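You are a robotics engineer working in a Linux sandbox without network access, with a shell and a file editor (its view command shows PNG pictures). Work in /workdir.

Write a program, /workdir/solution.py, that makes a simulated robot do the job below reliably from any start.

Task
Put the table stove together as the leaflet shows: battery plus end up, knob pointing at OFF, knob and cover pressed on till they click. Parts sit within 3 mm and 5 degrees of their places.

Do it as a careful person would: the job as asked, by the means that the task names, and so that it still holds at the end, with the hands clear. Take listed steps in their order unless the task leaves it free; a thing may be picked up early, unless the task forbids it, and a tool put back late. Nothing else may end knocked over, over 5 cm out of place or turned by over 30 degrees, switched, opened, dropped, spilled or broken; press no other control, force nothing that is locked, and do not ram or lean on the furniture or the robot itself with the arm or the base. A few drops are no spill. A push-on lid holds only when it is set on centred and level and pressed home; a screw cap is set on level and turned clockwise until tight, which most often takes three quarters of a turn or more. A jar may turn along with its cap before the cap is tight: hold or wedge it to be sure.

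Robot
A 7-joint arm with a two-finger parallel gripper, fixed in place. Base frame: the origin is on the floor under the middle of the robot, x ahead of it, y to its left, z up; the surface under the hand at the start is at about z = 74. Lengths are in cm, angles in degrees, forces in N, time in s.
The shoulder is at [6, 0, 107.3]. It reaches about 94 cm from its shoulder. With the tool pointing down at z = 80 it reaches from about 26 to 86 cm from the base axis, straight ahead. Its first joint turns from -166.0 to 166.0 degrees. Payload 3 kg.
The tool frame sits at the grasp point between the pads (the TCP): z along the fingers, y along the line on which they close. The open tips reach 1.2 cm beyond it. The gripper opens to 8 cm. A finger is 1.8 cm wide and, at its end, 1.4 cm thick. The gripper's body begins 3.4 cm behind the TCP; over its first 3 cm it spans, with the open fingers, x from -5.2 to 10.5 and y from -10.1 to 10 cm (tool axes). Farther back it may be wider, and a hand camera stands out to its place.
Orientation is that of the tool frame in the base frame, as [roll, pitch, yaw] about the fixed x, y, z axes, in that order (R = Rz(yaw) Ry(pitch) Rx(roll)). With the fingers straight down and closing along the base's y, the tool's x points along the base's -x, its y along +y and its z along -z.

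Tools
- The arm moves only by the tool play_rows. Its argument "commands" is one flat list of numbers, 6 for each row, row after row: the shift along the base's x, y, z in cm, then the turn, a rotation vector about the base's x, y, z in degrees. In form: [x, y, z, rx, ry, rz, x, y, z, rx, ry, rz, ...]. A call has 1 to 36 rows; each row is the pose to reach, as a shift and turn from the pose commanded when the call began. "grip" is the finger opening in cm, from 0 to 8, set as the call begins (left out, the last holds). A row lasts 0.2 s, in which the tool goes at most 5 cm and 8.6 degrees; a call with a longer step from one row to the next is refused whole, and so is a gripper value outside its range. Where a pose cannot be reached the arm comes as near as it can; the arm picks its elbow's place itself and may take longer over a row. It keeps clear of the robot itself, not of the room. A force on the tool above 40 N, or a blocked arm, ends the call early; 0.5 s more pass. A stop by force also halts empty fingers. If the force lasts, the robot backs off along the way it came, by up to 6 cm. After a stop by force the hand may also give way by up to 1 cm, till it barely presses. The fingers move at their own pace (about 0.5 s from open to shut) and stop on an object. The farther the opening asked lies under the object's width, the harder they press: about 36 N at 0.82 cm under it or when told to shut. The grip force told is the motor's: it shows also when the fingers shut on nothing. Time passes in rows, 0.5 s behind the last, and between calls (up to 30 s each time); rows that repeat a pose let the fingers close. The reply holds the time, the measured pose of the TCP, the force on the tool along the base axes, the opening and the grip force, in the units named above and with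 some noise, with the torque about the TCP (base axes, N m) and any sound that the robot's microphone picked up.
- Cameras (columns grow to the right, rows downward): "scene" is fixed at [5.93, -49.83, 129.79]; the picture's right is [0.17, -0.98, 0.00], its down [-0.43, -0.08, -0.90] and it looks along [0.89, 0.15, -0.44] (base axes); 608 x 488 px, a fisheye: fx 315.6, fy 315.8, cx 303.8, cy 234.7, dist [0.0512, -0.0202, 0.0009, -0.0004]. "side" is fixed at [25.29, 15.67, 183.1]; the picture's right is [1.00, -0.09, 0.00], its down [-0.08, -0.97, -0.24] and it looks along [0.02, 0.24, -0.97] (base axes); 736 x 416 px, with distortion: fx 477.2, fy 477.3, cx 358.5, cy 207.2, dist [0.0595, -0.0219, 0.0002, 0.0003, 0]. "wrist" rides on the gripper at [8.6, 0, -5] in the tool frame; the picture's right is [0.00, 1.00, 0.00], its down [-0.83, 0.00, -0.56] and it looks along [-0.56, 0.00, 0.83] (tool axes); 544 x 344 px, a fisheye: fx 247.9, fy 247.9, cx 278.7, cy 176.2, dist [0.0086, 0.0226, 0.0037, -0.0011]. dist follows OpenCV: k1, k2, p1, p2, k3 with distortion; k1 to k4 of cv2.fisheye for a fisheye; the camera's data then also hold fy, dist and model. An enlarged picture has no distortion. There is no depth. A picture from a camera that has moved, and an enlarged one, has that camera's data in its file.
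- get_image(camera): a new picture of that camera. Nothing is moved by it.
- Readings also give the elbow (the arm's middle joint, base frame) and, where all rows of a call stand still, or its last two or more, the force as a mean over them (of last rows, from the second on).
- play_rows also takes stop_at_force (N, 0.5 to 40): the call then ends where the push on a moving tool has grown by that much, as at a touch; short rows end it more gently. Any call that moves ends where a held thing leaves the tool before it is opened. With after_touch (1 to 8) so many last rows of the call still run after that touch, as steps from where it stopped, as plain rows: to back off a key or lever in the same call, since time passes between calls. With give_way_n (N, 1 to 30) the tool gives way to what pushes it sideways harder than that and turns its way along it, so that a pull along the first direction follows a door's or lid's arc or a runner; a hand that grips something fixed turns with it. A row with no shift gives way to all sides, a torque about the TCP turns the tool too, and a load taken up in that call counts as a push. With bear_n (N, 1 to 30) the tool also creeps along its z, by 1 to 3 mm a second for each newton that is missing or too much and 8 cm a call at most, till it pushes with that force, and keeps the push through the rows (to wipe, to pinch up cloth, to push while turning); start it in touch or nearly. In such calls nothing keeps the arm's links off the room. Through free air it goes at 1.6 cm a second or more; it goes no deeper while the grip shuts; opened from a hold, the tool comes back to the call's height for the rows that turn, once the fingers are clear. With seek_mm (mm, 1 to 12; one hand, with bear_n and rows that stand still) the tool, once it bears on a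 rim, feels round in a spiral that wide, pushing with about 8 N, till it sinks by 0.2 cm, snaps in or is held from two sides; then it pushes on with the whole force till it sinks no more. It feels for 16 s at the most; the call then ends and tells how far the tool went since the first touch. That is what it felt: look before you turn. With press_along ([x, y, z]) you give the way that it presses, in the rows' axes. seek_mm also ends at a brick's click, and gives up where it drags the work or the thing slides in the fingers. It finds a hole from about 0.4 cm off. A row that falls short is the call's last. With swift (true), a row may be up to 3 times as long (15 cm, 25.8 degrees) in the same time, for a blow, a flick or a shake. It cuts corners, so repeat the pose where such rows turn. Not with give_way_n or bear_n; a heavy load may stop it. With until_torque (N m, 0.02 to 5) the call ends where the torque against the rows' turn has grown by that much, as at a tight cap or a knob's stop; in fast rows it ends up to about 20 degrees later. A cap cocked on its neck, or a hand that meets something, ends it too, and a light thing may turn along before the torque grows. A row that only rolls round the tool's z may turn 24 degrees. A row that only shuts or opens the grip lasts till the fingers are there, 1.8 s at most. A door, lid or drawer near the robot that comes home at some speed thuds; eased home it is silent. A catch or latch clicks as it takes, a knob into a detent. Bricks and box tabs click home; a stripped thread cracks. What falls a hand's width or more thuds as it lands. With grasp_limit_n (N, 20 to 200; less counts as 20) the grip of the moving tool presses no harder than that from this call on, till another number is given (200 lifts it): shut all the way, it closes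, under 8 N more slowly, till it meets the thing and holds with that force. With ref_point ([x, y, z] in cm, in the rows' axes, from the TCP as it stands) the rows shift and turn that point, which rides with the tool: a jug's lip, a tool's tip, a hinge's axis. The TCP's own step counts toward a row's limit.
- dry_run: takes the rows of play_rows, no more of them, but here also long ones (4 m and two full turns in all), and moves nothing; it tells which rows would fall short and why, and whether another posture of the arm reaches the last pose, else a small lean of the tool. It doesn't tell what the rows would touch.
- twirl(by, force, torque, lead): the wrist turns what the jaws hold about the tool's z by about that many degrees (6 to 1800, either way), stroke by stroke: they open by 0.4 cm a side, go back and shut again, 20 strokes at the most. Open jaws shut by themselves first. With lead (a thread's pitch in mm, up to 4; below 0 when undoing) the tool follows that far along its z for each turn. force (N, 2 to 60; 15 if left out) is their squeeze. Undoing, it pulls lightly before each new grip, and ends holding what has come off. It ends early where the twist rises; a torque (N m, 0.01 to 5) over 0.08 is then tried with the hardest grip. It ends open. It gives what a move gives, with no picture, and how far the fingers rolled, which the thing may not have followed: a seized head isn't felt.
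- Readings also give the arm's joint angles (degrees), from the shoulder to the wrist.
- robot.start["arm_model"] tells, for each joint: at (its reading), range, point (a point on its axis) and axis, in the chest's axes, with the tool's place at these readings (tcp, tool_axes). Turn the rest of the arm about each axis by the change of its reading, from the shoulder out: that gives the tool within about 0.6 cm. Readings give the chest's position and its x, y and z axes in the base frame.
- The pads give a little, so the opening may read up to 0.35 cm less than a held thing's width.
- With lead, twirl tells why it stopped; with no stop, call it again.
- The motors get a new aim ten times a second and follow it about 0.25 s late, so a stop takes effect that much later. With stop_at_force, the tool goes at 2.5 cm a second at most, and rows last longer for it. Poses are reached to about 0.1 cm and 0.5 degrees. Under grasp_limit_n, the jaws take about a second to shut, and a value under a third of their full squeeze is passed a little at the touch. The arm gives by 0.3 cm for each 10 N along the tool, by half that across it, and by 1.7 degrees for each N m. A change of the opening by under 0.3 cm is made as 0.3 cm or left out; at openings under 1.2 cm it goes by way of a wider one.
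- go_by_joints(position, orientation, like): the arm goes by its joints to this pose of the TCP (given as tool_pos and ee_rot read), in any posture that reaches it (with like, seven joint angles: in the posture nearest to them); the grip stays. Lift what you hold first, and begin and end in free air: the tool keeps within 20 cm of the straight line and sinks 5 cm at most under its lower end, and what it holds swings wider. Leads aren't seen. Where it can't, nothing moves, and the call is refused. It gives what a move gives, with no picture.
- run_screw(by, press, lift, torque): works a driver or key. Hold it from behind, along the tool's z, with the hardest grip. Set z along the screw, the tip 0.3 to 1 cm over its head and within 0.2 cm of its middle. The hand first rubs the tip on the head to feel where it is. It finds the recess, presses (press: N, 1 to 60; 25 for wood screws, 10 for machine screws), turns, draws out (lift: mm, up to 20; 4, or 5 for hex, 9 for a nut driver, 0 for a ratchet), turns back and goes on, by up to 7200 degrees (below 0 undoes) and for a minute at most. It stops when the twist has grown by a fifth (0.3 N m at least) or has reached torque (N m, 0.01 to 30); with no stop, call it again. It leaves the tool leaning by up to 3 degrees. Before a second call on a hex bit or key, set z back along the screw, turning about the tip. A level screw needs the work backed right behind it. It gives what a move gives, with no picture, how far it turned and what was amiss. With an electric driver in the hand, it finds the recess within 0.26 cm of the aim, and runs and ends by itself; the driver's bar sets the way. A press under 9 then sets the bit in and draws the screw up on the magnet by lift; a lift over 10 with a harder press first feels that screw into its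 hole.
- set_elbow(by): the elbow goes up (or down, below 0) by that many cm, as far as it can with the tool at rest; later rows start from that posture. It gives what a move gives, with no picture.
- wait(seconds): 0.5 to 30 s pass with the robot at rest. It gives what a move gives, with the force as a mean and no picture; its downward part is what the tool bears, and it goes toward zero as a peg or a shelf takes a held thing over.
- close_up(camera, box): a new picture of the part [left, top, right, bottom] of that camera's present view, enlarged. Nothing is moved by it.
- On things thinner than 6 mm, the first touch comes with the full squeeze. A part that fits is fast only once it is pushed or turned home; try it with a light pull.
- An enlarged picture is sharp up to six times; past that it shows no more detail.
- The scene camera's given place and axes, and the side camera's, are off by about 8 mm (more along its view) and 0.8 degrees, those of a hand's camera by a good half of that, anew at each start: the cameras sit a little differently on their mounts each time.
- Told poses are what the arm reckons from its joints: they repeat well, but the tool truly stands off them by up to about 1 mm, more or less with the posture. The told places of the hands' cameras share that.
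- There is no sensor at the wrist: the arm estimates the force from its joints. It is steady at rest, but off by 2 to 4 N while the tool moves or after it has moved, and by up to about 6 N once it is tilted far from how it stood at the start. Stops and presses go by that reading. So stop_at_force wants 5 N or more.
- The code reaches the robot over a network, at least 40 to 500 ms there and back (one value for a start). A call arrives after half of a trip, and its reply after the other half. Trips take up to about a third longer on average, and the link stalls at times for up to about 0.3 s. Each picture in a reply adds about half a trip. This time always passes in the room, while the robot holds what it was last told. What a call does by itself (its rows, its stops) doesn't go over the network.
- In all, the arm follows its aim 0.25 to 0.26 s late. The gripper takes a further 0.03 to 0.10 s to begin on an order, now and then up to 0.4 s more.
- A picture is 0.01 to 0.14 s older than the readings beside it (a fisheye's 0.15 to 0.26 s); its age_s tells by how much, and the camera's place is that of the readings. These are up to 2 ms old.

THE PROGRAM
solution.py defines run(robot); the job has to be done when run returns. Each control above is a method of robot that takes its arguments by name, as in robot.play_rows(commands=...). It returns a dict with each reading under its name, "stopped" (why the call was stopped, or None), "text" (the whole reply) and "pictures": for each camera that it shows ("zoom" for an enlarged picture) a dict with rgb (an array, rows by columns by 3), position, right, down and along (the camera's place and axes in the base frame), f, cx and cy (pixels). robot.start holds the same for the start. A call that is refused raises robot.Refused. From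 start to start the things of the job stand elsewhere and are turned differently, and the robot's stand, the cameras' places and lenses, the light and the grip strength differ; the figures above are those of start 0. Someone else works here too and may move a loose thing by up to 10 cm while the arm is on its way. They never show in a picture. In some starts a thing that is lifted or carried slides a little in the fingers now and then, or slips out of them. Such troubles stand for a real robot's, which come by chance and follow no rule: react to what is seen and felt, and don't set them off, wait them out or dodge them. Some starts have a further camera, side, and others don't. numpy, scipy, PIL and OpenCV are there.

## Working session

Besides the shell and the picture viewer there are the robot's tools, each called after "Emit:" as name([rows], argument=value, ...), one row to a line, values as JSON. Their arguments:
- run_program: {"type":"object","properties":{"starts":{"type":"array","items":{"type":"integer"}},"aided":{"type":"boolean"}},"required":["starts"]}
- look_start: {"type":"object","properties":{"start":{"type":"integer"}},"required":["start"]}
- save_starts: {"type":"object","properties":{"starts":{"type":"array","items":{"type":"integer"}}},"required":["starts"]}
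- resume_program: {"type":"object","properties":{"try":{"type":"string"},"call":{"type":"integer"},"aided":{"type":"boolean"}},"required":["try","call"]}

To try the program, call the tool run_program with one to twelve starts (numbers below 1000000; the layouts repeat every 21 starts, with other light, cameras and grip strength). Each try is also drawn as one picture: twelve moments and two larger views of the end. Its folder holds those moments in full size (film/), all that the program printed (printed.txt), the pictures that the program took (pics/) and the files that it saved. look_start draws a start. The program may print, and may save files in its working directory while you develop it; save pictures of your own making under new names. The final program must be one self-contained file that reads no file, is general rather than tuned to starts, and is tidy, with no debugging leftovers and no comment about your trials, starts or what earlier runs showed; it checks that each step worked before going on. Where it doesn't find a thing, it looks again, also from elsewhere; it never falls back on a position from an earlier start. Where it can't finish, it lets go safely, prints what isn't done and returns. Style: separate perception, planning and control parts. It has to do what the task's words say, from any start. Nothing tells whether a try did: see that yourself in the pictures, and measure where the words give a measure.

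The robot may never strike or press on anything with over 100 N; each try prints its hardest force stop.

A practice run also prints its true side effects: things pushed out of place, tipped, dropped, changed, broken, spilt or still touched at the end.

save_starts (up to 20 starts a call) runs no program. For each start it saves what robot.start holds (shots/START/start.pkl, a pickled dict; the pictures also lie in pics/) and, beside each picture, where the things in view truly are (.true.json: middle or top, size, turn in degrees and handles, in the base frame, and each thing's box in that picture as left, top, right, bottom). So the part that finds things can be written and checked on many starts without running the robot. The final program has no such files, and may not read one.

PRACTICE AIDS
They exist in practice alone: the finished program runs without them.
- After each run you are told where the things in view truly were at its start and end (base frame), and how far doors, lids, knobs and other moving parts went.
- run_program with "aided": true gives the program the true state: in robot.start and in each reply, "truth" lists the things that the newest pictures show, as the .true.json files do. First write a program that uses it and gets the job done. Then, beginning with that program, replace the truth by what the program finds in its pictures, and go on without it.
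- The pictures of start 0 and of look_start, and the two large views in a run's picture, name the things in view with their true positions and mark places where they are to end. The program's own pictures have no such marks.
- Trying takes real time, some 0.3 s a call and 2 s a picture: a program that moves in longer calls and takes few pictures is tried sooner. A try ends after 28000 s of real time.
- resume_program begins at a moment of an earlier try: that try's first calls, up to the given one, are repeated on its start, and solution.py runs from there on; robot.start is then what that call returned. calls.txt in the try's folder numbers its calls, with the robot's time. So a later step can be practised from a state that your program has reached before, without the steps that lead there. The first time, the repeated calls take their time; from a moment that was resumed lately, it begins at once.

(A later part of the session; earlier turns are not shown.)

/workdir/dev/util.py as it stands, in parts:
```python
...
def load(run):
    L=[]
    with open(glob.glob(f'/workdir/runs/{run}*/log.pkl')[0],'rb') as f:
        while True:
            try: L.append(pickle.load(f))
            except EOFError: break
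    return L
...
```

```bash
cd /workdir && cat dev/src/30_vision.py dev/src/50_kinematics.py
```

```text
# ======================================================================================
# Perception, part 1: pictures and the fitting of shapes to their edges
# ======================================================================================


def sample(image, pixels):
    """Bilinear look-up at an array of pixel positions."""
    flat = pixels.reshape(-1, 2).astype(np.float32)
    padded = np.pad(flat, ((0, -len(flat) % 1024), (0, 0))).reshape(-1, 1024, 2)
    if not len(flat):
        return np.zeros(pixels.shape[:-1] + image.shape[2:], image.dtype)
    values = cv2.remap(image, padded, None, cv2.INTER_LINEAR)
    return values.reshape(-1, *image.shape[2:])[:len(flat)].reshape(pixels.shape[:-1] + image.shape[2:])


class View:
    """A distortion-free picture with the state of the hand that took it."""

    def __init__(self, picture, tool, opening, mount):
        self.bytes = np.asarray(picture["rgb"], np.uint8)[..., :3]
        self.focal = picture["f"]
        self.centre = np.array([picture["cx"], picture["cy"]]) - 0.5
        self.size = np.array(self.bytes.shape[1::-1])
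        self.tool, self.opening = tool, opening
        self.set_mount(mount)

    def set_mount(self, mount):
        self.pose = self.tool @ mount
        self.eye = self.pose[:3, 3]
        self.from_base = inverse(self.pose)

    def flatten(self, points):
        """Pixels of points given in the camera's frame."""
        return points[..., :2] / np.maximum(points[..., 2:], 1e-3) * self.focal + self.centre

    def pixels(self, points):
        return self.flatten(apply(self.from_base, points))

    def within(self, pixels, margin=4):
        return ((pixels >= margin) & (pixels <= self.size - 1 - margin)).all(-1)

    def on_level(self, pixels, height):
        """Where the rays through pixels meet a level plane."""
        flat = (np.asarray(pixels, float) - self.centre) / self.focal
        rays = flat @ self.pose[:3, :2].T + self.pose[:3, 2]
        return self.eye + rays * (height - self.eye[2]) / np.minimum(rays[..., 2:], -1e-3)

    @cached_property
    def rgb(self):
        return cv2.GaussianBlur(self.bytes.astype(np.float32), (0, 0), 0.8)

    @cached_property
    def slopes(self):
        """The colour gradients, and for each pixel the gradient that counts as faint there."""
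        across = cv2.Sobel(self.rgb, cv2.CV_32F, 1, 0, scale=1 / 8)
        down = cv2.Sobel(self.rgb, cv2.CV_32F, 0, 1, scale=1 / 8)
        grain = np.median(norm(across[::4, ::4], axis=2))
        return across, down, np.float32(0.25 + 1.2 * grain + 0.006 * self.rgb.mean(2))

    @cached_property
    def directions(self):
        """For each pixel the doubled angle of its edge, as a vector that fades with the edge."""
        across, down, faint = self.slopes
        xx, yy, xy = (across * across).sum(2), (down * down).sum(2), (across * down).sum(2)
        return np.dstack([xx - yy, 2 * xy]) / (xx + yy + (2 * faint) ** 2)[..., None]

    def sees(self, points, screens=()):
        """Which points lie in the picture, hidden neither by the hand nor by a (shape, pose)."""
        seen = self.within(self.pixels(points))
        for shape, pose in [(hand_shape(round(self.opening, 2)), self.tool), *screens]:
            back = inverse(pose)
            seen[seen] = ~shape.hides(apply(back, points[seen]), apply(back, self.eye))
        return seen


class Sighting:
    """The edges of a shape that one view should show, and their matches in the picture."""

    def __init__(self, view, shape, pose, screens=(), spacing=5.0):
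        self.view, self.shape, self.screens, self.spacing = view, shape, list(screens), spacing
        self.expect(pose)

    def expect(self, pose):
        eye = apply(inverse(pose), self.view.eye)
        points, tangents = self.shape.edges(eye, self.spacing * norm(eye) / self.view.focal)
        seen = self.view.sees(apply(pose, points), [(self.shape, pose), *self.screens])
        self.points, self.tangents = points[seen], tangents[seen]

    def outline(self, poses, which=slice(None)):
        """Pixels and unit normals of the edge points, for one pose or a stack of poses."""
        to_camera = self.view.from_base @ poses
        turn = np.swapaxes(to_camera[..., :3, :3], -1, -2)
        points = self.points[which] @ turn + to_camera[..., None, :3, 3]
        tangents = self.tangents[which] @ turn
        along = tangents[..., :2] * points[..., 2:] - points[..., :2] * tangents[..., 2:]
        return self.view.flatten(points), unit(along)[..., ::-1] * (1, -1)

    def scores(self, poses, blur=0.0, most=150):
        """How well the picture's edge directions agree with the shape at each pose (-1 to 1)."""
        if not len(self.points):
            return np.zeros(len(poses))
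        directions = self.view.directions
        if blur > 0.5:
            directions = cv2.GaussianBlur(directions, (0, 0), blur)
        which = np.unique(np.linspace(0, len(self.points) - 1, most).astype(int))
        scores = []
        for some in np.array_split(poses, len(poses) // 2000 + 1):
            pixels, normals = self.outline(some, which)
            found, nx, ny = sample(directions, pixels), normals[..., 0], normals[..., 1]
            scores.append((found[..., 0] * (nx * nx - ny * ny) + found[..., 1] * 2 * nx * ny).mean(1))
        return np.concatenate(scores)

    def match(self, pose, reach):
        """Looks for up to three edges of the picture within reach pixels of each edge point."""
        pixels, self.normals = self.outline(pose)
        steps = np.arange(-reach - 1, reach + 2)
        nx, ny = self.normals.T[:, :, None, None]
        line = pixels[:, None] + self.normals[:, None] * steps[:, None]
        beside = self.normals[:, None, ::-1] * (1.5, -1.5)
        band = np.stack([line - beside, line, line + beside])
        across, down, faint = (sample(image, band).mean(0) for image in self.view.slopes)
        size = norm(across * nx + down * ny, axis=2)
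        square = size > 2 * norm(across * ny - down * nx, axis=2)
        strength = (size / np.maximum(faint, 0.1) * square * self.view.within(line))[:, 1:-1]
        before, here, after = size[:, :-2], size[:, 1:-1], size[:, 2:]
        strength = strength * (here >= before) * (here > after) * (strength > 1)
        offsets = steps[1:-1] + 0.5 * (after - before) / np.maximum(2 * here - before - after, 1e-6)
        best = np.argsort(-strength, axis=1)[:, :3]
        strength = np.take_along_axis(strength, best, 1)
        self.trust = strength / (strength + 2) * np.minimum(1, 5 * strength / (strength[:, :1] + 1e-6)) ** 2
        offsets = np.take_along_axis(offsets, best, 1) * (strength > 0)
        self.targets = (pixels * self.normals).sum(1, keepdims=True) + offsets

    def places(self, pose):
        """Where the edge points lie along their normals."""
        return (self.view.flatten(apply(self.view.from_base @ pose, self.points)) * self.normals).sum(1)

    def pulls(self, pose, slack):
        """For each edge point the way to its likely match, in pixels, and a weight."""
        gaps = self.targets - self.places(pose)[:, None]
        odds = self.trust * np.exp(-0.5 * (gaps / slack) ** 2)
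        total = odds.sum(1)
        return (odds * gaps).sum(1) / (total + 1e-9), total / (total + 0.25)

    def agrees(self, pose, slack=1.2):
        """Which edge points have an edge of the picture right beside them."""
        return ((abs(self.targets - self.places(pose)[:, None]) < slack) & (self.trust > 0.1)).any(1)


def adjust(sightings, poses_of, spread, reaches=(8, 3)):
    """Finds the small numbers, each known to about its spread, that lay the shapes on their edges.

    poses_of(numbers) gives the pose of each sighting's shape. Returns the numbers.
    """
    spread = np.asarray(spread, float)
    numbers = np.zeros(len(spread))
    for reach in reaches:
        poses = poses_of(numbers)
        for sighting, pose in zip(sightings, poses):
            sighting.match(pose, reach)
        trials = [poses] + [poses_of(numbers + change) for change in np.diag(spread) * 1e-3]
        places = np.array([np.concatenate([s.places(p) for s, p in zip(sightings, t)]) for t in trials])
        effect = (places[1:] - places[0]) * 1e3
        for slack in np.geomspace(reach / 2, reach / 5, 6):
            pulls = [s.pulls(p, slack) for s, p in zip(sightings, poses_of(numbers))]
            gaps, weights = (np.concatenate(part) for part in zip(*pulls))
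            weighted = effect * weights / (4 * slack) ** 2
            step = np.linalg.solve(weighted @ effect.T + np.eye(len(spread)), weighted @ gaps - numbers / spread)
            numbers = numbers + step * spread
    return numbers


# ======================================================================================
# Planning, part 1: what the arm can reach
# ======================================================================================


def tool_pose(place, heading, pitch=0.0):
    """Fingers down with the camera looking towards heading; a pitch below 0 raises the camera."""
    return frame(place, Z * (heading + 180)) @ frame(turn=Y * pitch) @ frame(turn=X * 180)


def heading_of(tools):
    return np.degrees(np.arctan2(-tools[..., 0, 1], tools[..., 1, 1]))


class Kinematics:
    """The arm's joints, with the elbow kept up."""

    def __init__(self, start):
        model, chest = start["arm_model"], np.array(start["chest position"])
        self.zero = np.array(model["at"])
        self.limits = np.array(model["range"]).T
        self.points = np.array(model["point"]) + chest
        self.axes = unit(np.array(model["axis"]))
        self.tool = frame(np.array(model["tcp"]) + chest)
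        self.tool[:3, :3] = Rotation.from_matrix(np.array(model["tool_axes"]).T).as_matrix()
        self.shoulder = self.points[0]

    def azimuth(self, places):
        return bearing((np.asarray(places) - self.shoulder).T)

    def radius(self, places):
        return norm((np.asarray(places) - self.shoulder)[..., :2], axis=-1)

    def place(self, azimuth, radius, height):
        return self.shoulder * (1, 1, 0) + heading_vector(azimuth) * radius + Z * height

    def roll(self, tools):
        """About what the last joint reads at these tool poses."""
        middle = self.limits[:, 6].mean()
        return middle + wrap(self.azimuth(tools[..., :3, 3]) - heading_of(tools) - middle)

    def forward(self, joints):
        """Tool poses, joint axes and joint places for rows of joint angles."""
        chain = np.tile(np.eye(4), (len(joints), 1, 1))
        axes, points = [], []
        for axis, point, turns in zip(self.axes, self.points, (joints - self.zero).T):
            axes.append(chain[:, :3, :3] @ axis)
            points.append(chain[:, :3, :3] @ point + chain[:, :3, 3])
            link = np.tile(np.eye(4), (len(joints), 1, 1))
            link[:, :3, :3] = Rotation.from_rotvec(turns[:, None] * axis, degrees=True).as_matrix()
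            link[:, :3, 3] = point - link[:, :3, :3] @ point
            chain = chain @ link
        return chain @ self.tool, np.stack(axes, 1), np.stack(points, 1)

    def solve(self, tools):
        """Joint angles for a stack of tool poses, and their room to the limits (below 0: no way)."""
        tools = np.asarray(tools)
        far = (self.radius(tools[:, :3, 3]) - 50) / 30
        joints = np.array([0, 15, 0, 125, 0, 40, 0]) + far[:, None] * (0, 35, 0, -55, 0, 15, 0)
        joints[:, 0], joints[:, 6] = self.azimuth(tools[:, :3, 3]), self.roll(tools)
        ease = np.array([1, 1, 0.15, 1, 1, 1, 1])
        for damping in np.geomspace(0.1, 1e-4, 16):
            reached, axes, points = self.forward(joints)
            twist = Rotation.from_matrix(tools[:, :3, :3] @ reached[:, :3, :3].transpose(0, 2, 1))
            miss = np.hstack([(tools[:, :3, 3] - reached[:, :3, 3]) / 30, twist.as_rotvec()])
            effect = np.dstack([np.cross(axes, reached[:, None, :3, 3] - points) / 30, axes]) * ease[:, None]
            gram = effect.transpose(0, 2, 1) @ effect + damping * np.eye(6)
            step = (effect @ np.linalg.solve(gram, miss[..., None]))[..., 0] * ease
            joints = np.clip(joints + np.degrees(step).clip(-30, 30), *self.limits)
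        room = np.minimum(joints - self.limits[0] - (0, 0, 0, 14, 0, 0, 0), self.limits[1] - joints).min(1)
        return joints, np.where(norm(miss, axis=1) < 0.004, room, -1.0)
```

```bash
cd /workdir && cat dev/xlib.py dev/util.py dev/mont.py dev/fitlib.py
```

```text
import numpy as np, cv2, time, os, pickle
from scipy.spatial.transform import Rotation as Rot
def Rof(r): return Rot.from_euler('xyz',r['ee_rot'],degrees=True).as_matrix()
def project(p,X):
    X=np.atleast_2d(np.asarray(X,float))-p['position']
    x,y,z=X@p['right'],X@p['down'],X@p['along']
    if p.get('model')=='fisheye':
        r=np.hypot(x,y)+1e-12; t=np.arctan2(r,z); k=p['dist']
        d=t*(1+k[0]*t**2+k[1]*t**4+k[2]*t**6+k[3]*t**8)
        return np.stack([p['cx']+p['f']*d*x/r,p['cy']+p['fy']*d*y/r],1)
    return np.stack([p['cx']+p['f']*x/z,p['cy']+p['f']*y/z],1)
def toolR(heading,pitch=0):
    return Rot.from_euler('xyz',[180,pitch,heading+180],degrees=True).as_matrix()
CAMP=np.array([8.6,0,-5]); CAMA=np.array([-0.5626,0,0.8268])
def look(robot,target,heading,pitch,dist):
    R=toolR(heading,pitch)
    pos=np.array(target)-R@CAMA*dist-R@CAMP
    r=robot.go_by_joints(position=pos.tolist(),orientation=Rot.from_matrix(R).as_euler('xyz',degrees=True).tolist())
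    robot.wait(seconds=0.5)
    return r
def zoom(robot,cam,target,half):
    u=project(cam,target)[0]
    d=np.linalg.norm(np.array(target)-cam['position'])
    h=half/d*cam['f']
    return robot.close_up(camera='wrist',box=[float(u[0]-h),float(u[1]-h),float(u[0]+h),float(u[1]+h)])
class Rec:
    def __init__(s,robot):
        s.r=robot; s.start=robot.start; s.Refused=robot.Refused; s.log=[]; s.last=robot.start; s.n=0
        os.makedirs('my',exist_ok=True)
    def __getattr__(s,name):
        def f(**k):
            r=getattr(s.r,name)(**k); s.n+=1
            if 'tool_pos' in r: s.last=r
            e={a:b for a,b in r.items() if a!='pictures'}; e['call']=name; e['args']=k; e['n']=s.n
            for c,p in r['pictures'].items():
                e['pic']={a:b for a,b in p.items() if a!='rgb'}; e['pic']['file']=os.path.abspath(f'my/{s.n:03d}.png'); e['tag']=s.__dict__.get('tag')
                cv2.imwrite(e['pic']['file'],p['rgb'][...,::-1])
                for a in('tool_pos','ee_rot','gripper_width','joint angles'): e[a]=s.last[a]
            with open('log.pkl','ab') as fh: pickle.dump(e,fh)
            return r
        return f
class Kin:
    def __init__(s,st):
        m=st['arm_model']; s.q0=np.array(m['at']); s.rng=np.array(m['range']); c=np.array(st['chest position'])
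        s.p=np.array(m['point'])+c; s.a=np.array(m['axis']); s.a/=np.linalg.norm(s.a,axis=1)[:,None]; s.t=np.array(m['tcp'])+c; s.R=np.array(m['tool_axes']).T
    def fk(s,q):
        R=np.eye(3); t=np.zeros(3); A=[];P=[]
        for i in range(7):
            A.append(R@s.a[i]); P.append(R@s.p[i]+t)
            Ri=Rot.from_rotvec(s.a[i]*np.radians(q[i]-s.q0[i])).as_matrix()
            t=t+R@(s.p[i]-Ri@s.p[i]); R=R@Ri
        return R@s.t+t,R@s.R,np.array(A),np.array(P)
    def ik(s,pos,R):
        az=np.degrees(np.arctan2(pos[1],pos[0]-6)); hd=np.degrees(np.arctan2(-R[0,1],R[1,1]))
        q=np.array([az,10,0,120,0,40,(az-hd+225)%360-225.])
        for it in range(100):
            p,Rq,A,P=s.fk(q)
            e=np.r_[(pos-p)/30,Rot.from_matrix(R@Rq.T).as_rotvec()]
            J=np.vstack([np.cross(A,p-P).T/30,A.T]); J[:,2]=0
            q=np.clip(q+np.degrees(J.T@np.linalg.solve(J@J.T+1e-2*np.eye(6),e)),s.rng[:,0],s.rng[:,1])
        return q,np.linalg.norm(e)
def goto(robot,K,pos,R):
    q,e=K.ik(np.array(pos,float),R)
    if e>0.01: print('ik',e,q.round())
    r=robot.go_by_joints(position=list(map(float,pos)),orientation=Rot.from_matrix(R).as_euler('xyz',degrees=True).tolist(),like=q.tolist())
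    return robot.wait(seconds=0.5)
def look(robot,K,target,heading,pitch,dist):
    R=toolR(heading,pitch)
    return goto(robot,K,np.array(target)-R@CAMA*dist-R@CAMP,R)
def camof(robot):
    st=robot.start; p=st['pictures']['wrist']; R0=Rof(st); R=Rof(robot.last); D=R@R0.T
    c=dict(p); c['position']=np.array(robot.last['tool_pos'])+D@(p['position']-st['tool_pos'])
    for k in('right','down','along'): c[k]=D@p[k]
    return c
import pickle,cv2,numpy as np,glob,json,sys
sys.path.insert(0,'/workdir/dev')
from mont import mont
np.set_printoptions(precision=3,suppress=True,linewidth=170)
def load(run):
    L=[]
    with open(glob.glob(f'/workdir/runs/{run}*/log.pkl')[0],'rb') as f:
        while True:
            try: L.append(pickle.load(f))
            except EOFError: break
    return L
def pic(e):
    p=dict(e['pic']); p['rgb']=cv2.imread(p['file'])[...,::-1].copy(); return p
def picfile(f):
    p={k:(np.array(v) if isinstance(v,list) else v) for k,v in json.load(open(f[:-4]+'.json')).items()}; p['rgb']=cv2.imread(f)[...,::-1].copy(); return p
def rect(p,o,ex,ey,xr,yr,res,grid=1):
    from xlib import project
    xs=np.arange(xr[0],xr[1],res); ys=np.arange(yr[1],yr[0],-res)
    X=np.asarray(o)+xs[None,:,None]*np.asarray(ex)+ys[:,None,None]*np.asarray(ey)
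    u=project(p,X.reshape(-1,3)).reshape(len(ys),len(xs),2).astype(np.float32)
    im=cv2.remap(p['rgb'][...,::-1].copy(),u[...,0],u[...,1],cv2.INTER_CUBIC)
    im=(255*(im/255.)**0.6).astype(np.uint8)
    if grid:
        for x in np.arange(np.ceil(xr[0]),xr[1],grid):
            for y in np.arange(np.ceil(yr[0]),yr[1],grid):
                cv2.circle(im,(int(round((x-xr[0])/res)),int(round((yr[1]-y)/res))),2 if (x%5==0 and y%5==0) else 1,(0,255,0) if (x%5==0 or y%5==0) else (255,0,0),-1)
    return im
import sys,cv2,numpy as np
def mont(ims,out,cols=3,size=None,rot=False,labels=None):
    L=[]
    for i,im in enumerate(ims):
        name=labels[i] if labels else ''
        if isinstance(im,str):
            name=name or im.split('/')[-1][:-4]; im=cv2.imread(im)
        if rot: im=im[::-1,::-1].copy()
        if size:
            s=min(size[0]/im.shape[1],size[1]/im.shape[0]); im=cv2.resize(im,None,fx=s,fy=s,interpolation=cv2.INTER_AREA if s<1 else cv2.INTER_CUBIC)
        im=np.ascontiguousarray(im)
        if im.ndim==2: im=cv2.cvtColor(im,cv2.COLOR_GRAY2BGR)
        cv2.putText(im,name,(3,14),0,0.5,(0,0,255),1); L.append(im)
    h=max(i.shape[0] for i in L); w=max(i.shape[1] for i in L); rows=(len(L)+cols-1)//cols
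    M=np.zeros((rows*h,cols*w,3),np.uint8)
    for k,im in enumerate(L): M[k//cols*h:k//cols*h+im.shape[0],k%cols*w:k%cols*w+im.shape[1]]=im
    cv2.imwrite(out,M)
if __name__=='__main__':
    out,cols,sz,rot=sys.argv[1:5]
    mont(sys.argv[5:],out,int(cols),(int(sz),int(sz)) if int(sz) else None,rot=='1')
from util import *
for f in ('00_head','10_geometry','30_vision'): exec(open(f'/workdir/dev/src/{f}.py').read())
@lru_cache(None)
def hand_shape(o):
    h=o/2
    return Shape([block((-1,1),(h-.05,h+1.6),(-.7,1.3)),block((-1,1),(-h-1.6,-h+.05),(-.7,1.3)),block((-1.2,1.2),(h+.8,h+2.8),(-3.4,-.6)),block((-1.2,1.2),(-h-2.8,-h-.8),(-3.4,-.6))])
M0=np.eye(4); M0[:3,:3]=Rotation.from_matrix([[0,-.8268,-.5625],[1,0,0],[0,-.5625,.8268]]).as_matrix(); M0[:3,3]=8.6,0,-5
def toolof(e):
    T=np.eye(4); T[:3,:3]=Rotation.from_euler('xyz',e['ee_rot'],degrees=True).as_matrix(); T[:3,3]=e['tool_pos']; return T
def viewof(e,M): return View(pic(e),toolof(e),e['gripper_width'],M)
def overlay(s,pose,scale=1,gamma=.65,im=None):
    if im is None:
        im=(255*(s.view.bytes[...,::-1]/255)**gamma).astype(np.uint8); im=cv2.resize(im,None,fx=scale,fy=scale,interpolation=cv2.INTER_CUBIC)
    s.match(pose,3); ok=s.agrees(pose)
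    for u,o in zip(s.outline(pose)[0],ok): cv2.circle(im,tuple(np.round(((u+.5)*scale-.5)*8).astype(int).tolist()),6,(0,255,0) if o else (0,0,255),-1,cv2.LINE_AA,3)
    return im
def fitdims(items,D,S,reaches=(8,5,3,2)):
    """items(D)-> list of (view,shape,pose,viewpose); D dict, S spreads"""
    D=dict(D); D0=dict(D); keys=list(S)
    for reach in reaches:
        it=items(D); ss=[]; meta=[]
        for v,sh,pose,vp in it:
            v.set_mount(inverse(v.tool)@vp); s=Sighting(v,sh,pose); s.match(pose,reach); ss.append(s)
            eye=apply(inverse(pose),v.eye); step=5*norm(eye)/v.focal; P,_=sh.edges(eye,step); seen=v.sees(apply(pose,P),[(sh,pose)]); meta.append((eye,step,seen))
        def places(D):
            o=[]
            for (v,sh,pose,vp),s,(eye,step,seen) in zip(items(D),ss,meta):
                P=sh.edges(eye,step)[0]
                P=P[seen] if len(P)==len(seen) else s.points
                o.append((v.flatten(apply(inverse(vp)@pose,P))*s.normals).sum(1))
            return np.concatenate(o)
        p0=places(D); J=np.array([(places({**D,k:D[k]+1e-6})-p0)/1e-6*S[k] for k in keys])
        tg=np.vstack([s.targets for s in ss]); tr=np.vstack([s.trust for s in ss]); x=np.zeros(len(keys)); off=np.array([(D[k]-D0[k])/S[k] for k in keys])
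        for slack in np.geomspace(reach/2,reach/4,10):
            g=tg-(p0+x@J)[:,None]; o=tr*np.exp(-.5*(g/slack)**2); t=o.sum(1); r=(o*g).sum(1)/(t+1e-9); w=t/(t+.25)/slack**2
            x+=np.linalg.solve((J*w)@J.T+np.eye(len(x)),(J*w)@r-(x+off))
        for k,d in zip(keys,x): D[k]+=d*S[k]
        print(reach,len(r),np.sqrt((w*r*r).sum()/w.sum()),(t>.1).mean())
    return D
def show(it,out,cols=3,scale=1,rot=True):
    ims=[]
    for v,sh,pose,vp in it:
        v.set_mount(inverse(v.tool)@vp); ims.append(overlay(Sighting(v,sh,pose),pose,scale))
    mont(ims,out,cols,rot=rot)
def rzscan(views,rr,zr,res=0.01):
    """views: list of (view,pose)"""
    rs=np.arange(*rr,res); zs=np.arange(*zr,res); A=np.zeros((len(zs),len(rs))); an=np.linspace(0,2*np.pi,72,endpoint=False); rad=np.c_[np.cos(an),np.sin(an),0*an]; tan=rad[:,[1,0,2]]*(-1,1,0)
    for v,pose in views:
        for i,z in enumerate(zs):
            P=rs[:,None,None]*rad+Z*z; u=v.pixels(apply(pose,P)); t=unit(v.pixels(apply(pose,P+.01*tan))-u); f=sample(v.directions,u); nx,ny=t[...,1],-t[...,0]
            A[i]+=np.maximum(0,(f[...,0]*(nx*nx-ny*ny)+f[...,1]*2*nx*ny)*8-7*norm(f,axis=-1)).mean(1)
    A/=len(views); A=cv2.GaussianBlur(A,(0,0),1); pk=np.argwhere((A==cv2.dilate(A,np.ones((9,9))))&(A>.12))
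    return sorted([(round(float(rs[j]),3),round(float(zs[i]),3),round(float(A[i,j]),2)) for i,j in pk],key=lambda t:-t[2])[:12]
```

View /workdir/start0/pics/000_side.png

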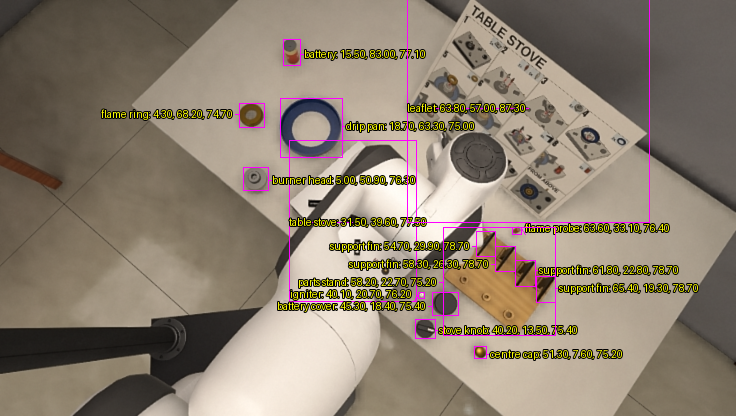

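```bash
cd /workdir && ls shots/0 shots/0/pics && cat shots/0/pics/*wrist.true.json | head -60 && cat > dev/truth.py <<'E'
import json,glob,numpy as np
def truth(s):
    T={}
    for f in glob.glob(f'/workdir/shots/{s}/pics/*.true.json'):
        d=json.load(open(f))
        if isinstance(d,dict): d=d.get('things',d)
        for t in d:
            T[(t['name'],tuple(np.round(t.get('middle',t.get('top')),0)))]=t
    return list(T.values())
E
python -c "
import sys; sys.path.insert(0,'dev')
from truth import *
print(truth(0)[:2])"
```

```text
shots/0:
pics
start.pkl

shots/0/pics:
000_scene.json
000_scene.png
000_scene.true.json
000_side.json
000_side.png
000_side.true.json
000_wrist.json
000_wrist.png
000_wrist.true.json
{"time_s": 0.0, "things": [{"name": "table stove", "centre": [31.5, 39.6, 77.5], "size": [30.0, 24.6, 7.0], "yaw": -52.0, "tilt": 0, "foot_top_z": [74.0, 81.0], "box": [136, -112, 492, 156]}, {"name": "igniter", "centre": [40.1, 20.7, 76.2], "size": [1.2, 1.2, 4.5], "yaw": 52.0, "tilt": 0, "foot_top_z": [74.0, 78.5], "box": [167, 80, 184, 94]}, {"name": "flame probe", "centre": [63.6, 33.1, 76.4], "size": [1.2, 1.2, 4.8], "yaw": -123.0, "tilt": 0, "foot_top_z": [74.0, 78.8], "box": [271, 212, 279, 233]}, {"name": "burner head", "centre": [5.0, 50.9, 76.3], "size": [5.4, 5.4, 4.6], "yaw": 6.0, "tilt": 0, "foot_top_z": [74.0, 78.6]}, {"name": "flame ring", "centre": [4.3, 68.2, 74.7], "size": [5.8, 5.8, 1.3], "yaw": 175.0, "tilt": 0, "foot_top_z": [74.0, 75.3]}, {"name": "centre cap", "centre": [51.3, 7.6, 75.2], "size": [2.4, 2.4, 2.4], "yaw": -39.0, "tilt": 0, "foot_top_z": [74.0, 76.3], "box": [112, 154, 127, 170]}, {"name": "drip pan", "centre": [18.7, 63.3, 75.0], "size": [14.9, 14.9, 2.0], "yaw": -43.0, "tilt": 0, "foot_top_z": [74.0, 76.0], "box":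 [424, -98, 554, 34]}, {"name": "support fin", "centre": [54.7, 29.9, 78.7], "size": [6.6, 0.5, 7.4], "yaw": 45.0, "tilt": 0, "foot_top_z": [75.0, 82.4], "box": [228, 181, 270, 218]}, {"name": "support fin", "centre": [58.3, 26.3, 78.7], "size": [6.6, 0.5, 7.4], "yaw": 45.0, "tilt": 0, "foot_top_z": [75.0, 82.4], "box": [206, 199, 249, 236]}, {"name": "support fin", "centre": [61.8, 22.8, 78.7], "size": [6.6, 0.5, 7.4], "yaw": 45.0, "tilt": 0, "foot_top_z": [75.0, 82.4], "box": [188, 220, 231, 251]}, {"name": "support fin", "centre": [65.4, 19.3, 78.7], "size": [6.6, 0.5, 7.4], "yaw": 45.0, "tilt": 0, "foot_top_z": [75.0, 82.4], "box": [173, 228, 214, 263]}, {"name": "battery", "centre": [15.5, 83.0, 77.1], "size": [3.3, 3.3, 6.2], "yaw": -170.0, "tilt": 0, "foot_top_z": [74.0, 80.1]}, {"name": "battery cover", "centre": [45.3, 18.4, 75.4], "size": [5.0, 5.0, 2.9], "yaw": 140.0, "tilt": 0, "foot_top_z": [74.0, 76.9], "box": [148, 101, 189, 143]}, {"name": "stove knob", "centre": [40.2, 13.5, 75.4], "size": [4.0, 4.0, 2.8], "yaw": -111.0, "tilt": 0, "foot_top_z": [74.0, 76.8], "box": [118, 73, 151, 110]}, {"name": "parts stand", "centre": [58.2, 22.7, 75.2], "size": [20.0, 15.0, 2.4], "yaw": -45.0, "tilt": 0, "foot_top_z": [74.0, 76.4], "box": [151, 120, 286, 236]}, {"name": "leaflet", "centre": [63.8, 57.0, 87.3], "size": [42.0, 19.3, 26.5], "yaw": -49.0, "tilt": 0, "foot_top_z": [74.0, 100.5], "box": [284, 95, 573, 371]}]}AttributeError: 'NoneType' object has no attribute 'rint'

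The above exception was the direct cause of the following exception:

Traceback (most recent call last):
  File "<string>", line 4, in <module>
    print(truth(0)[:2])
          ~~~~~^^^
  File "/workdir/dev/truth.py", line 8, in truth
    T[(t['name'],tuple(np.round(t.get('middle',t.get('top')),0)))]=t
                       ~~~~~~~~^^^^^^^^^^^^^^^^^^^^^^^^^^^^^^^^
TypeError: loop of ufunc does not support argument 0 of type NoneType which has no callable rint method
```

```bash
cd /workdir && cat > dev/truth.py <<'E'
import json,glob,numpy as np
def truth(s):
    T={}
    for f in glob.glob(f'/workdir/shots/{s}/pics/*.true.json'):
        for t in json.load(open(f))['things']:
            T[(t['name'],tuple(t['centre']))]=t
    return list(T.values())
E
cat > /tmp/p.py <<'E'
import sys,pickle; sys.path.insert(0,'/workdir/dev')
from truth import *
short={'table stove':'ST','igniter':'ig','flame probe':'pr','burner head':'hd','flame ring':'rg','centre cap':'cp','drip pan':'pn','support fin':'f','battery':'bt','battery cover':'cv','stove knob':'kb','parts stand':'SD','leaflet':'LF'}
for s in range(21):
    st=pickle.load(open(f'/workdir/shots/{s}/start.pkl','rb')); p=st['tool_pos']
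    o=f"{s:2d} H{np.degrees(np.arctan2(p[1],p[0]-6)):.0f}/{np.hypot(p[1],p[0]-6):.0f} "
    for t in truth(s):
        if t['name']=='support fin': continue
        c=t['centre']; o+=f"{short.get(t['name'],t['name'])}{np.degrees(np.arctan2(c[1],c[0]-6)):.0f}/{np.hypot(c[1],c[0]-6):.0f} "
    print(o)
E
python /tmp/p.py
```

```text
 0 H43/49 ST57/47 ig31/40 pr30/66 hd91/51 rg91/68 cp10/46 pn79/65 bt83/84 cv25/43 kb22/37 SD24/57 LF45/81 
 1 H50/46 ST52/69 ig38/81 pr15/70 hd48/51 rg83/86 cp32/53 pn75/76 bt88/66 cv13/60 kb26/53 
 2 H73/44 ST50/50 ig17/44 pr42/66 hd80/49 rg92/54 cp11/69 pn72/62 bt78/76 cv10/49 kb23/41 
 3 H21/32 ST50/50 ig14/58 pr8/45 hd78/47 rg86/51 cp27/71 pn80/66 bt94/70 cv5/49 kb16/47 SD21/58 
 4 H23/46 ST49/49 ig7/42 pr6/59 hd78/42 rg89/53 cp9/66 pn77/65 bt96/64 cv3/49 kb15/44 SD21/57 
 5 H0/33 ST50/63 ig38/47 pr21/85 hd75/55 rg88/67 cp22/64 pn72/75 bt58/47 cv8/62 kb25/50 
 6 H13/34 ST50/56 ig28/41 pr9/65 hd73/59 rg85/63 cp35/72 pn72/75 bt87/76 cv4/53 kb17/47 
 7 H49/50 ST-1/42 ig-53/52 pr-44/47 hd52/56 rg44/61 cp-40/65 pn28/57 bt30/33 cv-47/37 kb-28/40 
 8 H-14/44 ST10/48 ig-19/61 pr-47/40 hd52/67 rg37/66 cp-16/37 pn43/53 bt28/66 cv-38/42 kb-33/33 SD-22/51 LF4/75 
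 9 H61/53 ST61/49 ig31/46 pr34/59 hd77/68 rg94/54 cp10/46 pn84/79 bt97/65 cv19/46 kb28/38 LF54/82 
10 H13/35 ST50/50 ig23/37 pr25/46 hd82/44 rg77/52 cp24/58 pn79/72 bt71/62 cv8/56 kb30/33 
11 H64/43 ST54/58 ig60/43 pr29/58 hd90/76 rg81/51 cp14/59 pn79/69 bt88/56 cv19/52 kb27/42 
12 H62/52 ST16/52 ig-10/72 pr-31/63 hd56/70 rg50/75 cp-14/32 pn40/66 bt53/62 cv-38/47 kb-17/40 
13 H90/52 ST54/60 ig30/56 pr32/76 hd82/58 rg91/73 cp13/74 pn72/76 bt86/68 cv17/56 kb27/52 
14 H47/44 ST48/56 ig12/64 pr13/52 hd85/81 rg85/60 cp30/72 pn73/73 bt75/48 cv7/57 kb18/45 
15 H33/43 ST50/50 ig4/51 pr9/53 hd82/75 rg92/60 cp8/66 pn73/62 bt81/43 cv15/45 kb22/39 SD22/60 
16 H5/45 ST45/52 ig25/89 pr34/71 hd71/49 rg79/53 cp11/53 pn69/67 bt85/62 cv1/65 kb16/48 SD18/65 
17 H42/44 ST50/50 ig12/52 pr25/69 hd86/48 rg93/69 cp22/46 pn74/59 bt66/73 cv2/51 kb23/39 SD20/59 
18 H70/42 ST64/49 ig51/65 pr10/51 hd90/56 rg95/67 cp41/44 pn81/79 bt101/64 cv22/40 kb36/38 
19 H94/50 ST49/58 ig28/81 pr13/80 hd88/76 rg86/61 cp30/78 pn72/72 bt77/89 cv15/60 kb25/53 
20 H88/48 ST60/47 ig39/27 pr18/35 hd90/55 rg98/80 cp18/40 pn83/67 bt86/48 cv4/45 kb28/37 
```

```bash
cd /workdir && python - <<'E'
import pickle,numpy as np
np.set_printoptions(precision=1,suppress=True)
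for s in range(21):
    st=pickle.load(open(f'shots/{s}/start.pkl','rb')); P=st['pictures']
    print(s,np.array(P['scene']['position']),np.array(P['side']['position']),np.array(st['chest position']),np.array(st['ee_rot']),P['wrist']['rgb'].shape,round(P['wrist']['f']),round(P['wrist']['cx']),round(P['wrist']['cy']))
E
df -h /workdir | tail -1; du -sh runs; cat solution.py | head -20; sed -n 1,60p dev/fit_stove.py
```

```text
0 [  5.9 -49.8 129.8] [ 25.3  15.7 183.1] [ -0.   -0.  107.3] [-180.    0. -180.] (344, 544, 3) 248 279 176
1 [ 21.6 -49.3 145.6] [ 37.2  29.2 185.6] [ -0.   -0.  107.3] [180.   0. 180.] (344, 544, 3) 248 279 176
2 [ 40.7 -49.5 129.6] [ 39.2  -1.5 177.8] [ -0.    0.  107.3] [-179.9    0.   179.9] (344, 544, 3) 248 279 176
3 [  5.3  64.4 145.5] [ 49.6  48.3 181.4] [ -0.    0.  107.3] [ 180.     0.  -179.9] (344, 544, 3) 248 279 176
4 [ 39.3 -64.5 145.7] [ 68.1  43.5 217.1] [  0.    0.  107.3] [-180.    -0.1 -180. ] (344, 544, 3) 248 279 176
5 [ 22.   50.1 129.2] [ 14.8  39.7 183.2] [  0.   -0.  107.3] [-180.    0. -180.] (344, 544, 3) 248 279 176
6 [ 22.1  65.  145.2] [  8.   50.  179.7] [ -0.    0.  107.3] [-179.9    0.1 -179.8] (344, 544, 3) 248 279 176
7 [ 39.8 -49.3 129.5] [ 26.4 -21.9 182.8] [ -0.   -0.  107.3] [-180.    0. -180.] (344, 544, 3) 248 279 176
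8 [ 40.7  49.3 145.8] [ 61.7  45.7 178.3] [  0.    0.  107.3] [-180.     0.  -179.9] (344, 544, 3) 248 279 176
9 [  5.6  64.3 129.8] [ 64.2  50.5 176.2] [  0.   -0.  107.3] [-180.    0. -180.] (344, 544, 3) 248 279 176
10 [ 40.5 -49.7 145.4] [ 11.   34.6 182.3] [ -0.   -0.  107.3] [180.    0.1 180. ] (344, 544, 3) 248 279 176
11 [ 40.5 -49.6 145.4] [ 36.3  13.  179.3] [ -0.    0.  107.3] [-180.    0.  180.] (344, 544, 3) 248 279 176
12 [  6.  -50.  145.8] [ 16.4   1.7 217.7] [ -0.    0.  107.3] [ 180.     0.  -179.9] (344, 544, 3) 248 279 176
13 [ 40.   64.2 129.5] [ 37.2  14.7 186.5] [ -0.   -0.  107.3] [ 179.9    0.  -180. ] (344, 544, 3) 248 279 176
14 [ 22.4  65.2 129.3] [ 11.7  20.6 217.1] [  0.    0.  107.3] [179.9   0.1 180. ] (344, 544, 3) 248 279 176
15 [ 39.3 -64.5 145.6] [ 52.1  51.9 183.5] [  0.    0.  107.3] [-179.9    0.1 -180. ] (344, 544, 3) 248 279 176
16 [ 22.2  50.2 145.2] [ 43.6   4.7 180.6] [  0.   -0.  107.3] [-180.    0.  180.] (344, 544, 3) 248 279 176
17 [  4.9  64.9 145.2] [  2.2  -3.8 213.1] [  0.    0.  107.3] [179.8   0.  180. ] (344, 544, 3) 248 279 176
18 [ 40.6 -49.3 145.8] [  1.9  13.1 214.4] [ -0.   -0.  107.3] [ 179.9    0.  -179.9] (344, 544, 3) 248 279 176
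19 [ 22.3  49.9 129.2] [ 15.4  32.1 184.5] [ -0.    0.  107.3] [ 180.     0.1 -179.8] (344, 544, 3) 248 279 176
20 [ 39.4 -64.3 145.8] [ -6.3  42.2 186.3] [  0.    0.  107.3] [-180.     0.   179.8] (344, 544, 3) 248 279 176
/dev/vda        252G  1.6G   80G   2% /
90M	runs
"""Puts the table stove together as its leaflet shows.

Lengths are in cm, angles in degrees and forces in N. The parts of the program are: geometry
and the shapes of the things, perception (the hand camera alone), planning, control, and the job.
"""

from dataclasses import dataclass, field
from functools import cached_property, lru_cache

import cv2
import numpy as np
from numpy.linalg import norm
from scipy.spatial.transform import Rotation


# ======================================================================================
# Geometry: frames (4 x 4 matrices) and solids
# ======================================================================================

X, Y, Z = np.eye(3)
from fitlib import *
from types import SimpleNamespace as N
L={e['n']:e for e in load('006')}
ns=[n for n in L if 'pic' in L[n] and n<55 and n%7!=0]
V={n:viewof(L[n],M0) for n in ns}
F={n:(v.focal,v.centre) for n,v in V.items()}
def socket(ro,rc,ri,z0,z1,c,zb,at): return Lathe([(0,z0),(ro,z0),(ro,z1),(rc,z1),(ri,z1-c),(ri,zb),(0,zb)],at)
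@lru_cache(100)
def stove(kv):
    d=N(**dict(kv)); S=[block((d.x0,d.x1),(d.y0,d.y1),(-d.th,0)),Lathe([(0,0),(d.dr,0),(d.dr,d.dz1),(d.dr2,d.dz),(0,d.dz)])]
    S+=[socket(d.co,d.cc,d.ci,d.dz,d.cz,d.cch,d.dz+.001,(0,0,0))]
    for sx in(-1,1): S+=[socket(d.so,d.sc,d.si,d.dz,d.sz,d.sch,d.dz+.001,(sx*d.sx,d.sy,0))]
    S+=[Lathe([(d.wi,0),(d.wo,0),(d.wo,d.wz1),(d.wo2,d.wz),(d.wc,d.wz),(d.wi,d.wz2)],(d.wx,d.wy,0))]
    S+=[Lathe([(0,0),(d.kr,0),(d.kr,d.kz),(d.ks,d.kz),(d.ks,d.kz1),(d.kt,d.kz2),(0,d.kz2)],(d.kx,d.ky,0))]
    for a in(45,135,225,315): S+=[block((d.f0,d.f1),(-d.fw,d.fw),(0,d.fz),frame(turn=(0,0,a)))]
    return Shape(S)
G=dict(x0=-11.5,x1=18.5,y0=-11,y1=11,th=3.5,dr=4.6,dz1=.2,dr2=4.45,dz=.4,co=1.7,cc=1.35,ci=1.15,cz=2.0,cch=.2,so=.65,sc=.45,si=.33,sz=1.8,sch=.13,sx=1.75,sy=3.3,wi=1.8,wo=2.2,wz1=1.35,wo2=2.1,wz=1.5,wc=1.9,wz2=1.35,wx=14.6,wy=5.8,kr=.9,kz=.2,ks=.3,kz1=1.1,kt=.2,kz2=1.25,kx=14.6,ky=-5.7,f0=7.95,f1=11.2,fw=.65,fz=1.5)
D=dict(G,fs=0,fa=0,cu=0,cv=0,mx=0,my=0,mz=0,ma=0,mb=0,mc=0,px=0,py=0,pz=0,pa=0); S={k:.15 for k in D}; S.update(pa=.5,ma=.3,mb=.3,mc=.3,th=.5,fs=.01,fa=.003,cu=.01,cv=.01)
for k in 'x0 x1 y0 y1'.split()+sys.argv[1:]: del S[k]
for k in range(1,8):
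    for j in range(6): D[f'v{k}{j}']=0; S[f'v{k}{j}']=.04 if j<3 else .05
P0=frame([31.5,39.6,78.9],(0,0,-52))@frame([-3.45,-1.37,0],(0,0,-.25))
M1=shifted(M0,[-.446,.023,.448])@frame(turn=[-.045,.39,.172])@frame((.095,-.072,-.141),(-.156,-.281,.503))
def items(D):
    d=N(**D); sh=stove(tuple((k,D[k]) for k in G)); M=M1@frame((d.mx,d.my,d.mz),(d.ma,d.mb,d.mc)); P=P0@frame((d.px,d.py,d.pz),(0,0,d.pa)); o=[]
    for n in use:
        v=[D[f'v{n//7}{j}'] for j in range(6)]; o.append((V[n],sh,P,V[n].tool@frame(v[:3],v[3:])@M)); V[n].focal=F[n][0]*(1+d.fs); V[n].centre=F[n][1]+F[n][0]*np.array([d.cu,d.cv])
    return o
use=[n for n in ns if n%7==1]; D=fitdims(items,D,S,(5,3))
use=ns; D=fitdims(items,D,S,(7,4,3))
print({k:round(float(v),3) for k,v in D.items()}); d=N(**D); M=M1@frame((d.mx,d.my,d.mz),(d.ma,d.mb,d.mc)); print(M,turn_between(M0,M),items(D)[0][2]); np.save('tmp/M0.npy',M)
use=[8,9,11,45,46,29]; show(items(D),'tmp/a.png')
for name,at,k,rr,zr in (('centre',(0,0,0),2,(.8,2),(0,2.3)),('disc',(0,0,0),2,(4,5),(-.2,.8)),('white',(-d.sx,d.sy,0),2,(.2,.8),(.2,2)),('copper',(d.sx,d.sy,0),2,(.2,.8),(.2,2)),('well',(d.wx,d.wy,0),4,(1.5,2.3),(-4.5,1.8))):
    use=[n for n in ns if n%7==k]; vs=[]
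    for v,sh,pose,vp in items(D): v.set_mount(inverse(v.tool)@vp); vs.append((v,pose@frame(at)))
    print(name,rzscan(vs,rr,zr))
use=[n for n in ns if n%7==4]; ims=[]
for v,sh,pose,vp in items(D):
    T=pose@frame((0,0,1.6),(0,0,45)); p=dict(rgb=v.bytes,position=vp[:3,3],right=vp[:3,0],down=vp[:3,1],along=vp[:3,2],f=v.focal,cx=v.centre[0],cy=v.centre[1])
    ims.append(np.clip(rect(p,T[:3,3],T[:3,0],T[:3,1],(7.5,11.8),(-1.2,1.2),.01,.5)*2.,0,255).astype(np.uint8))
mont(ims,'tmp/a.png',3)
```

```bash
cd /workdir && python dev/mont.py tmp/a.png 2 736 0 shots/5/pics/000_side.png shots/13/pics/000_side.png shots/9/pics/000_side.png shots/7/pics/000_side.png
```

```text
(no output)
```

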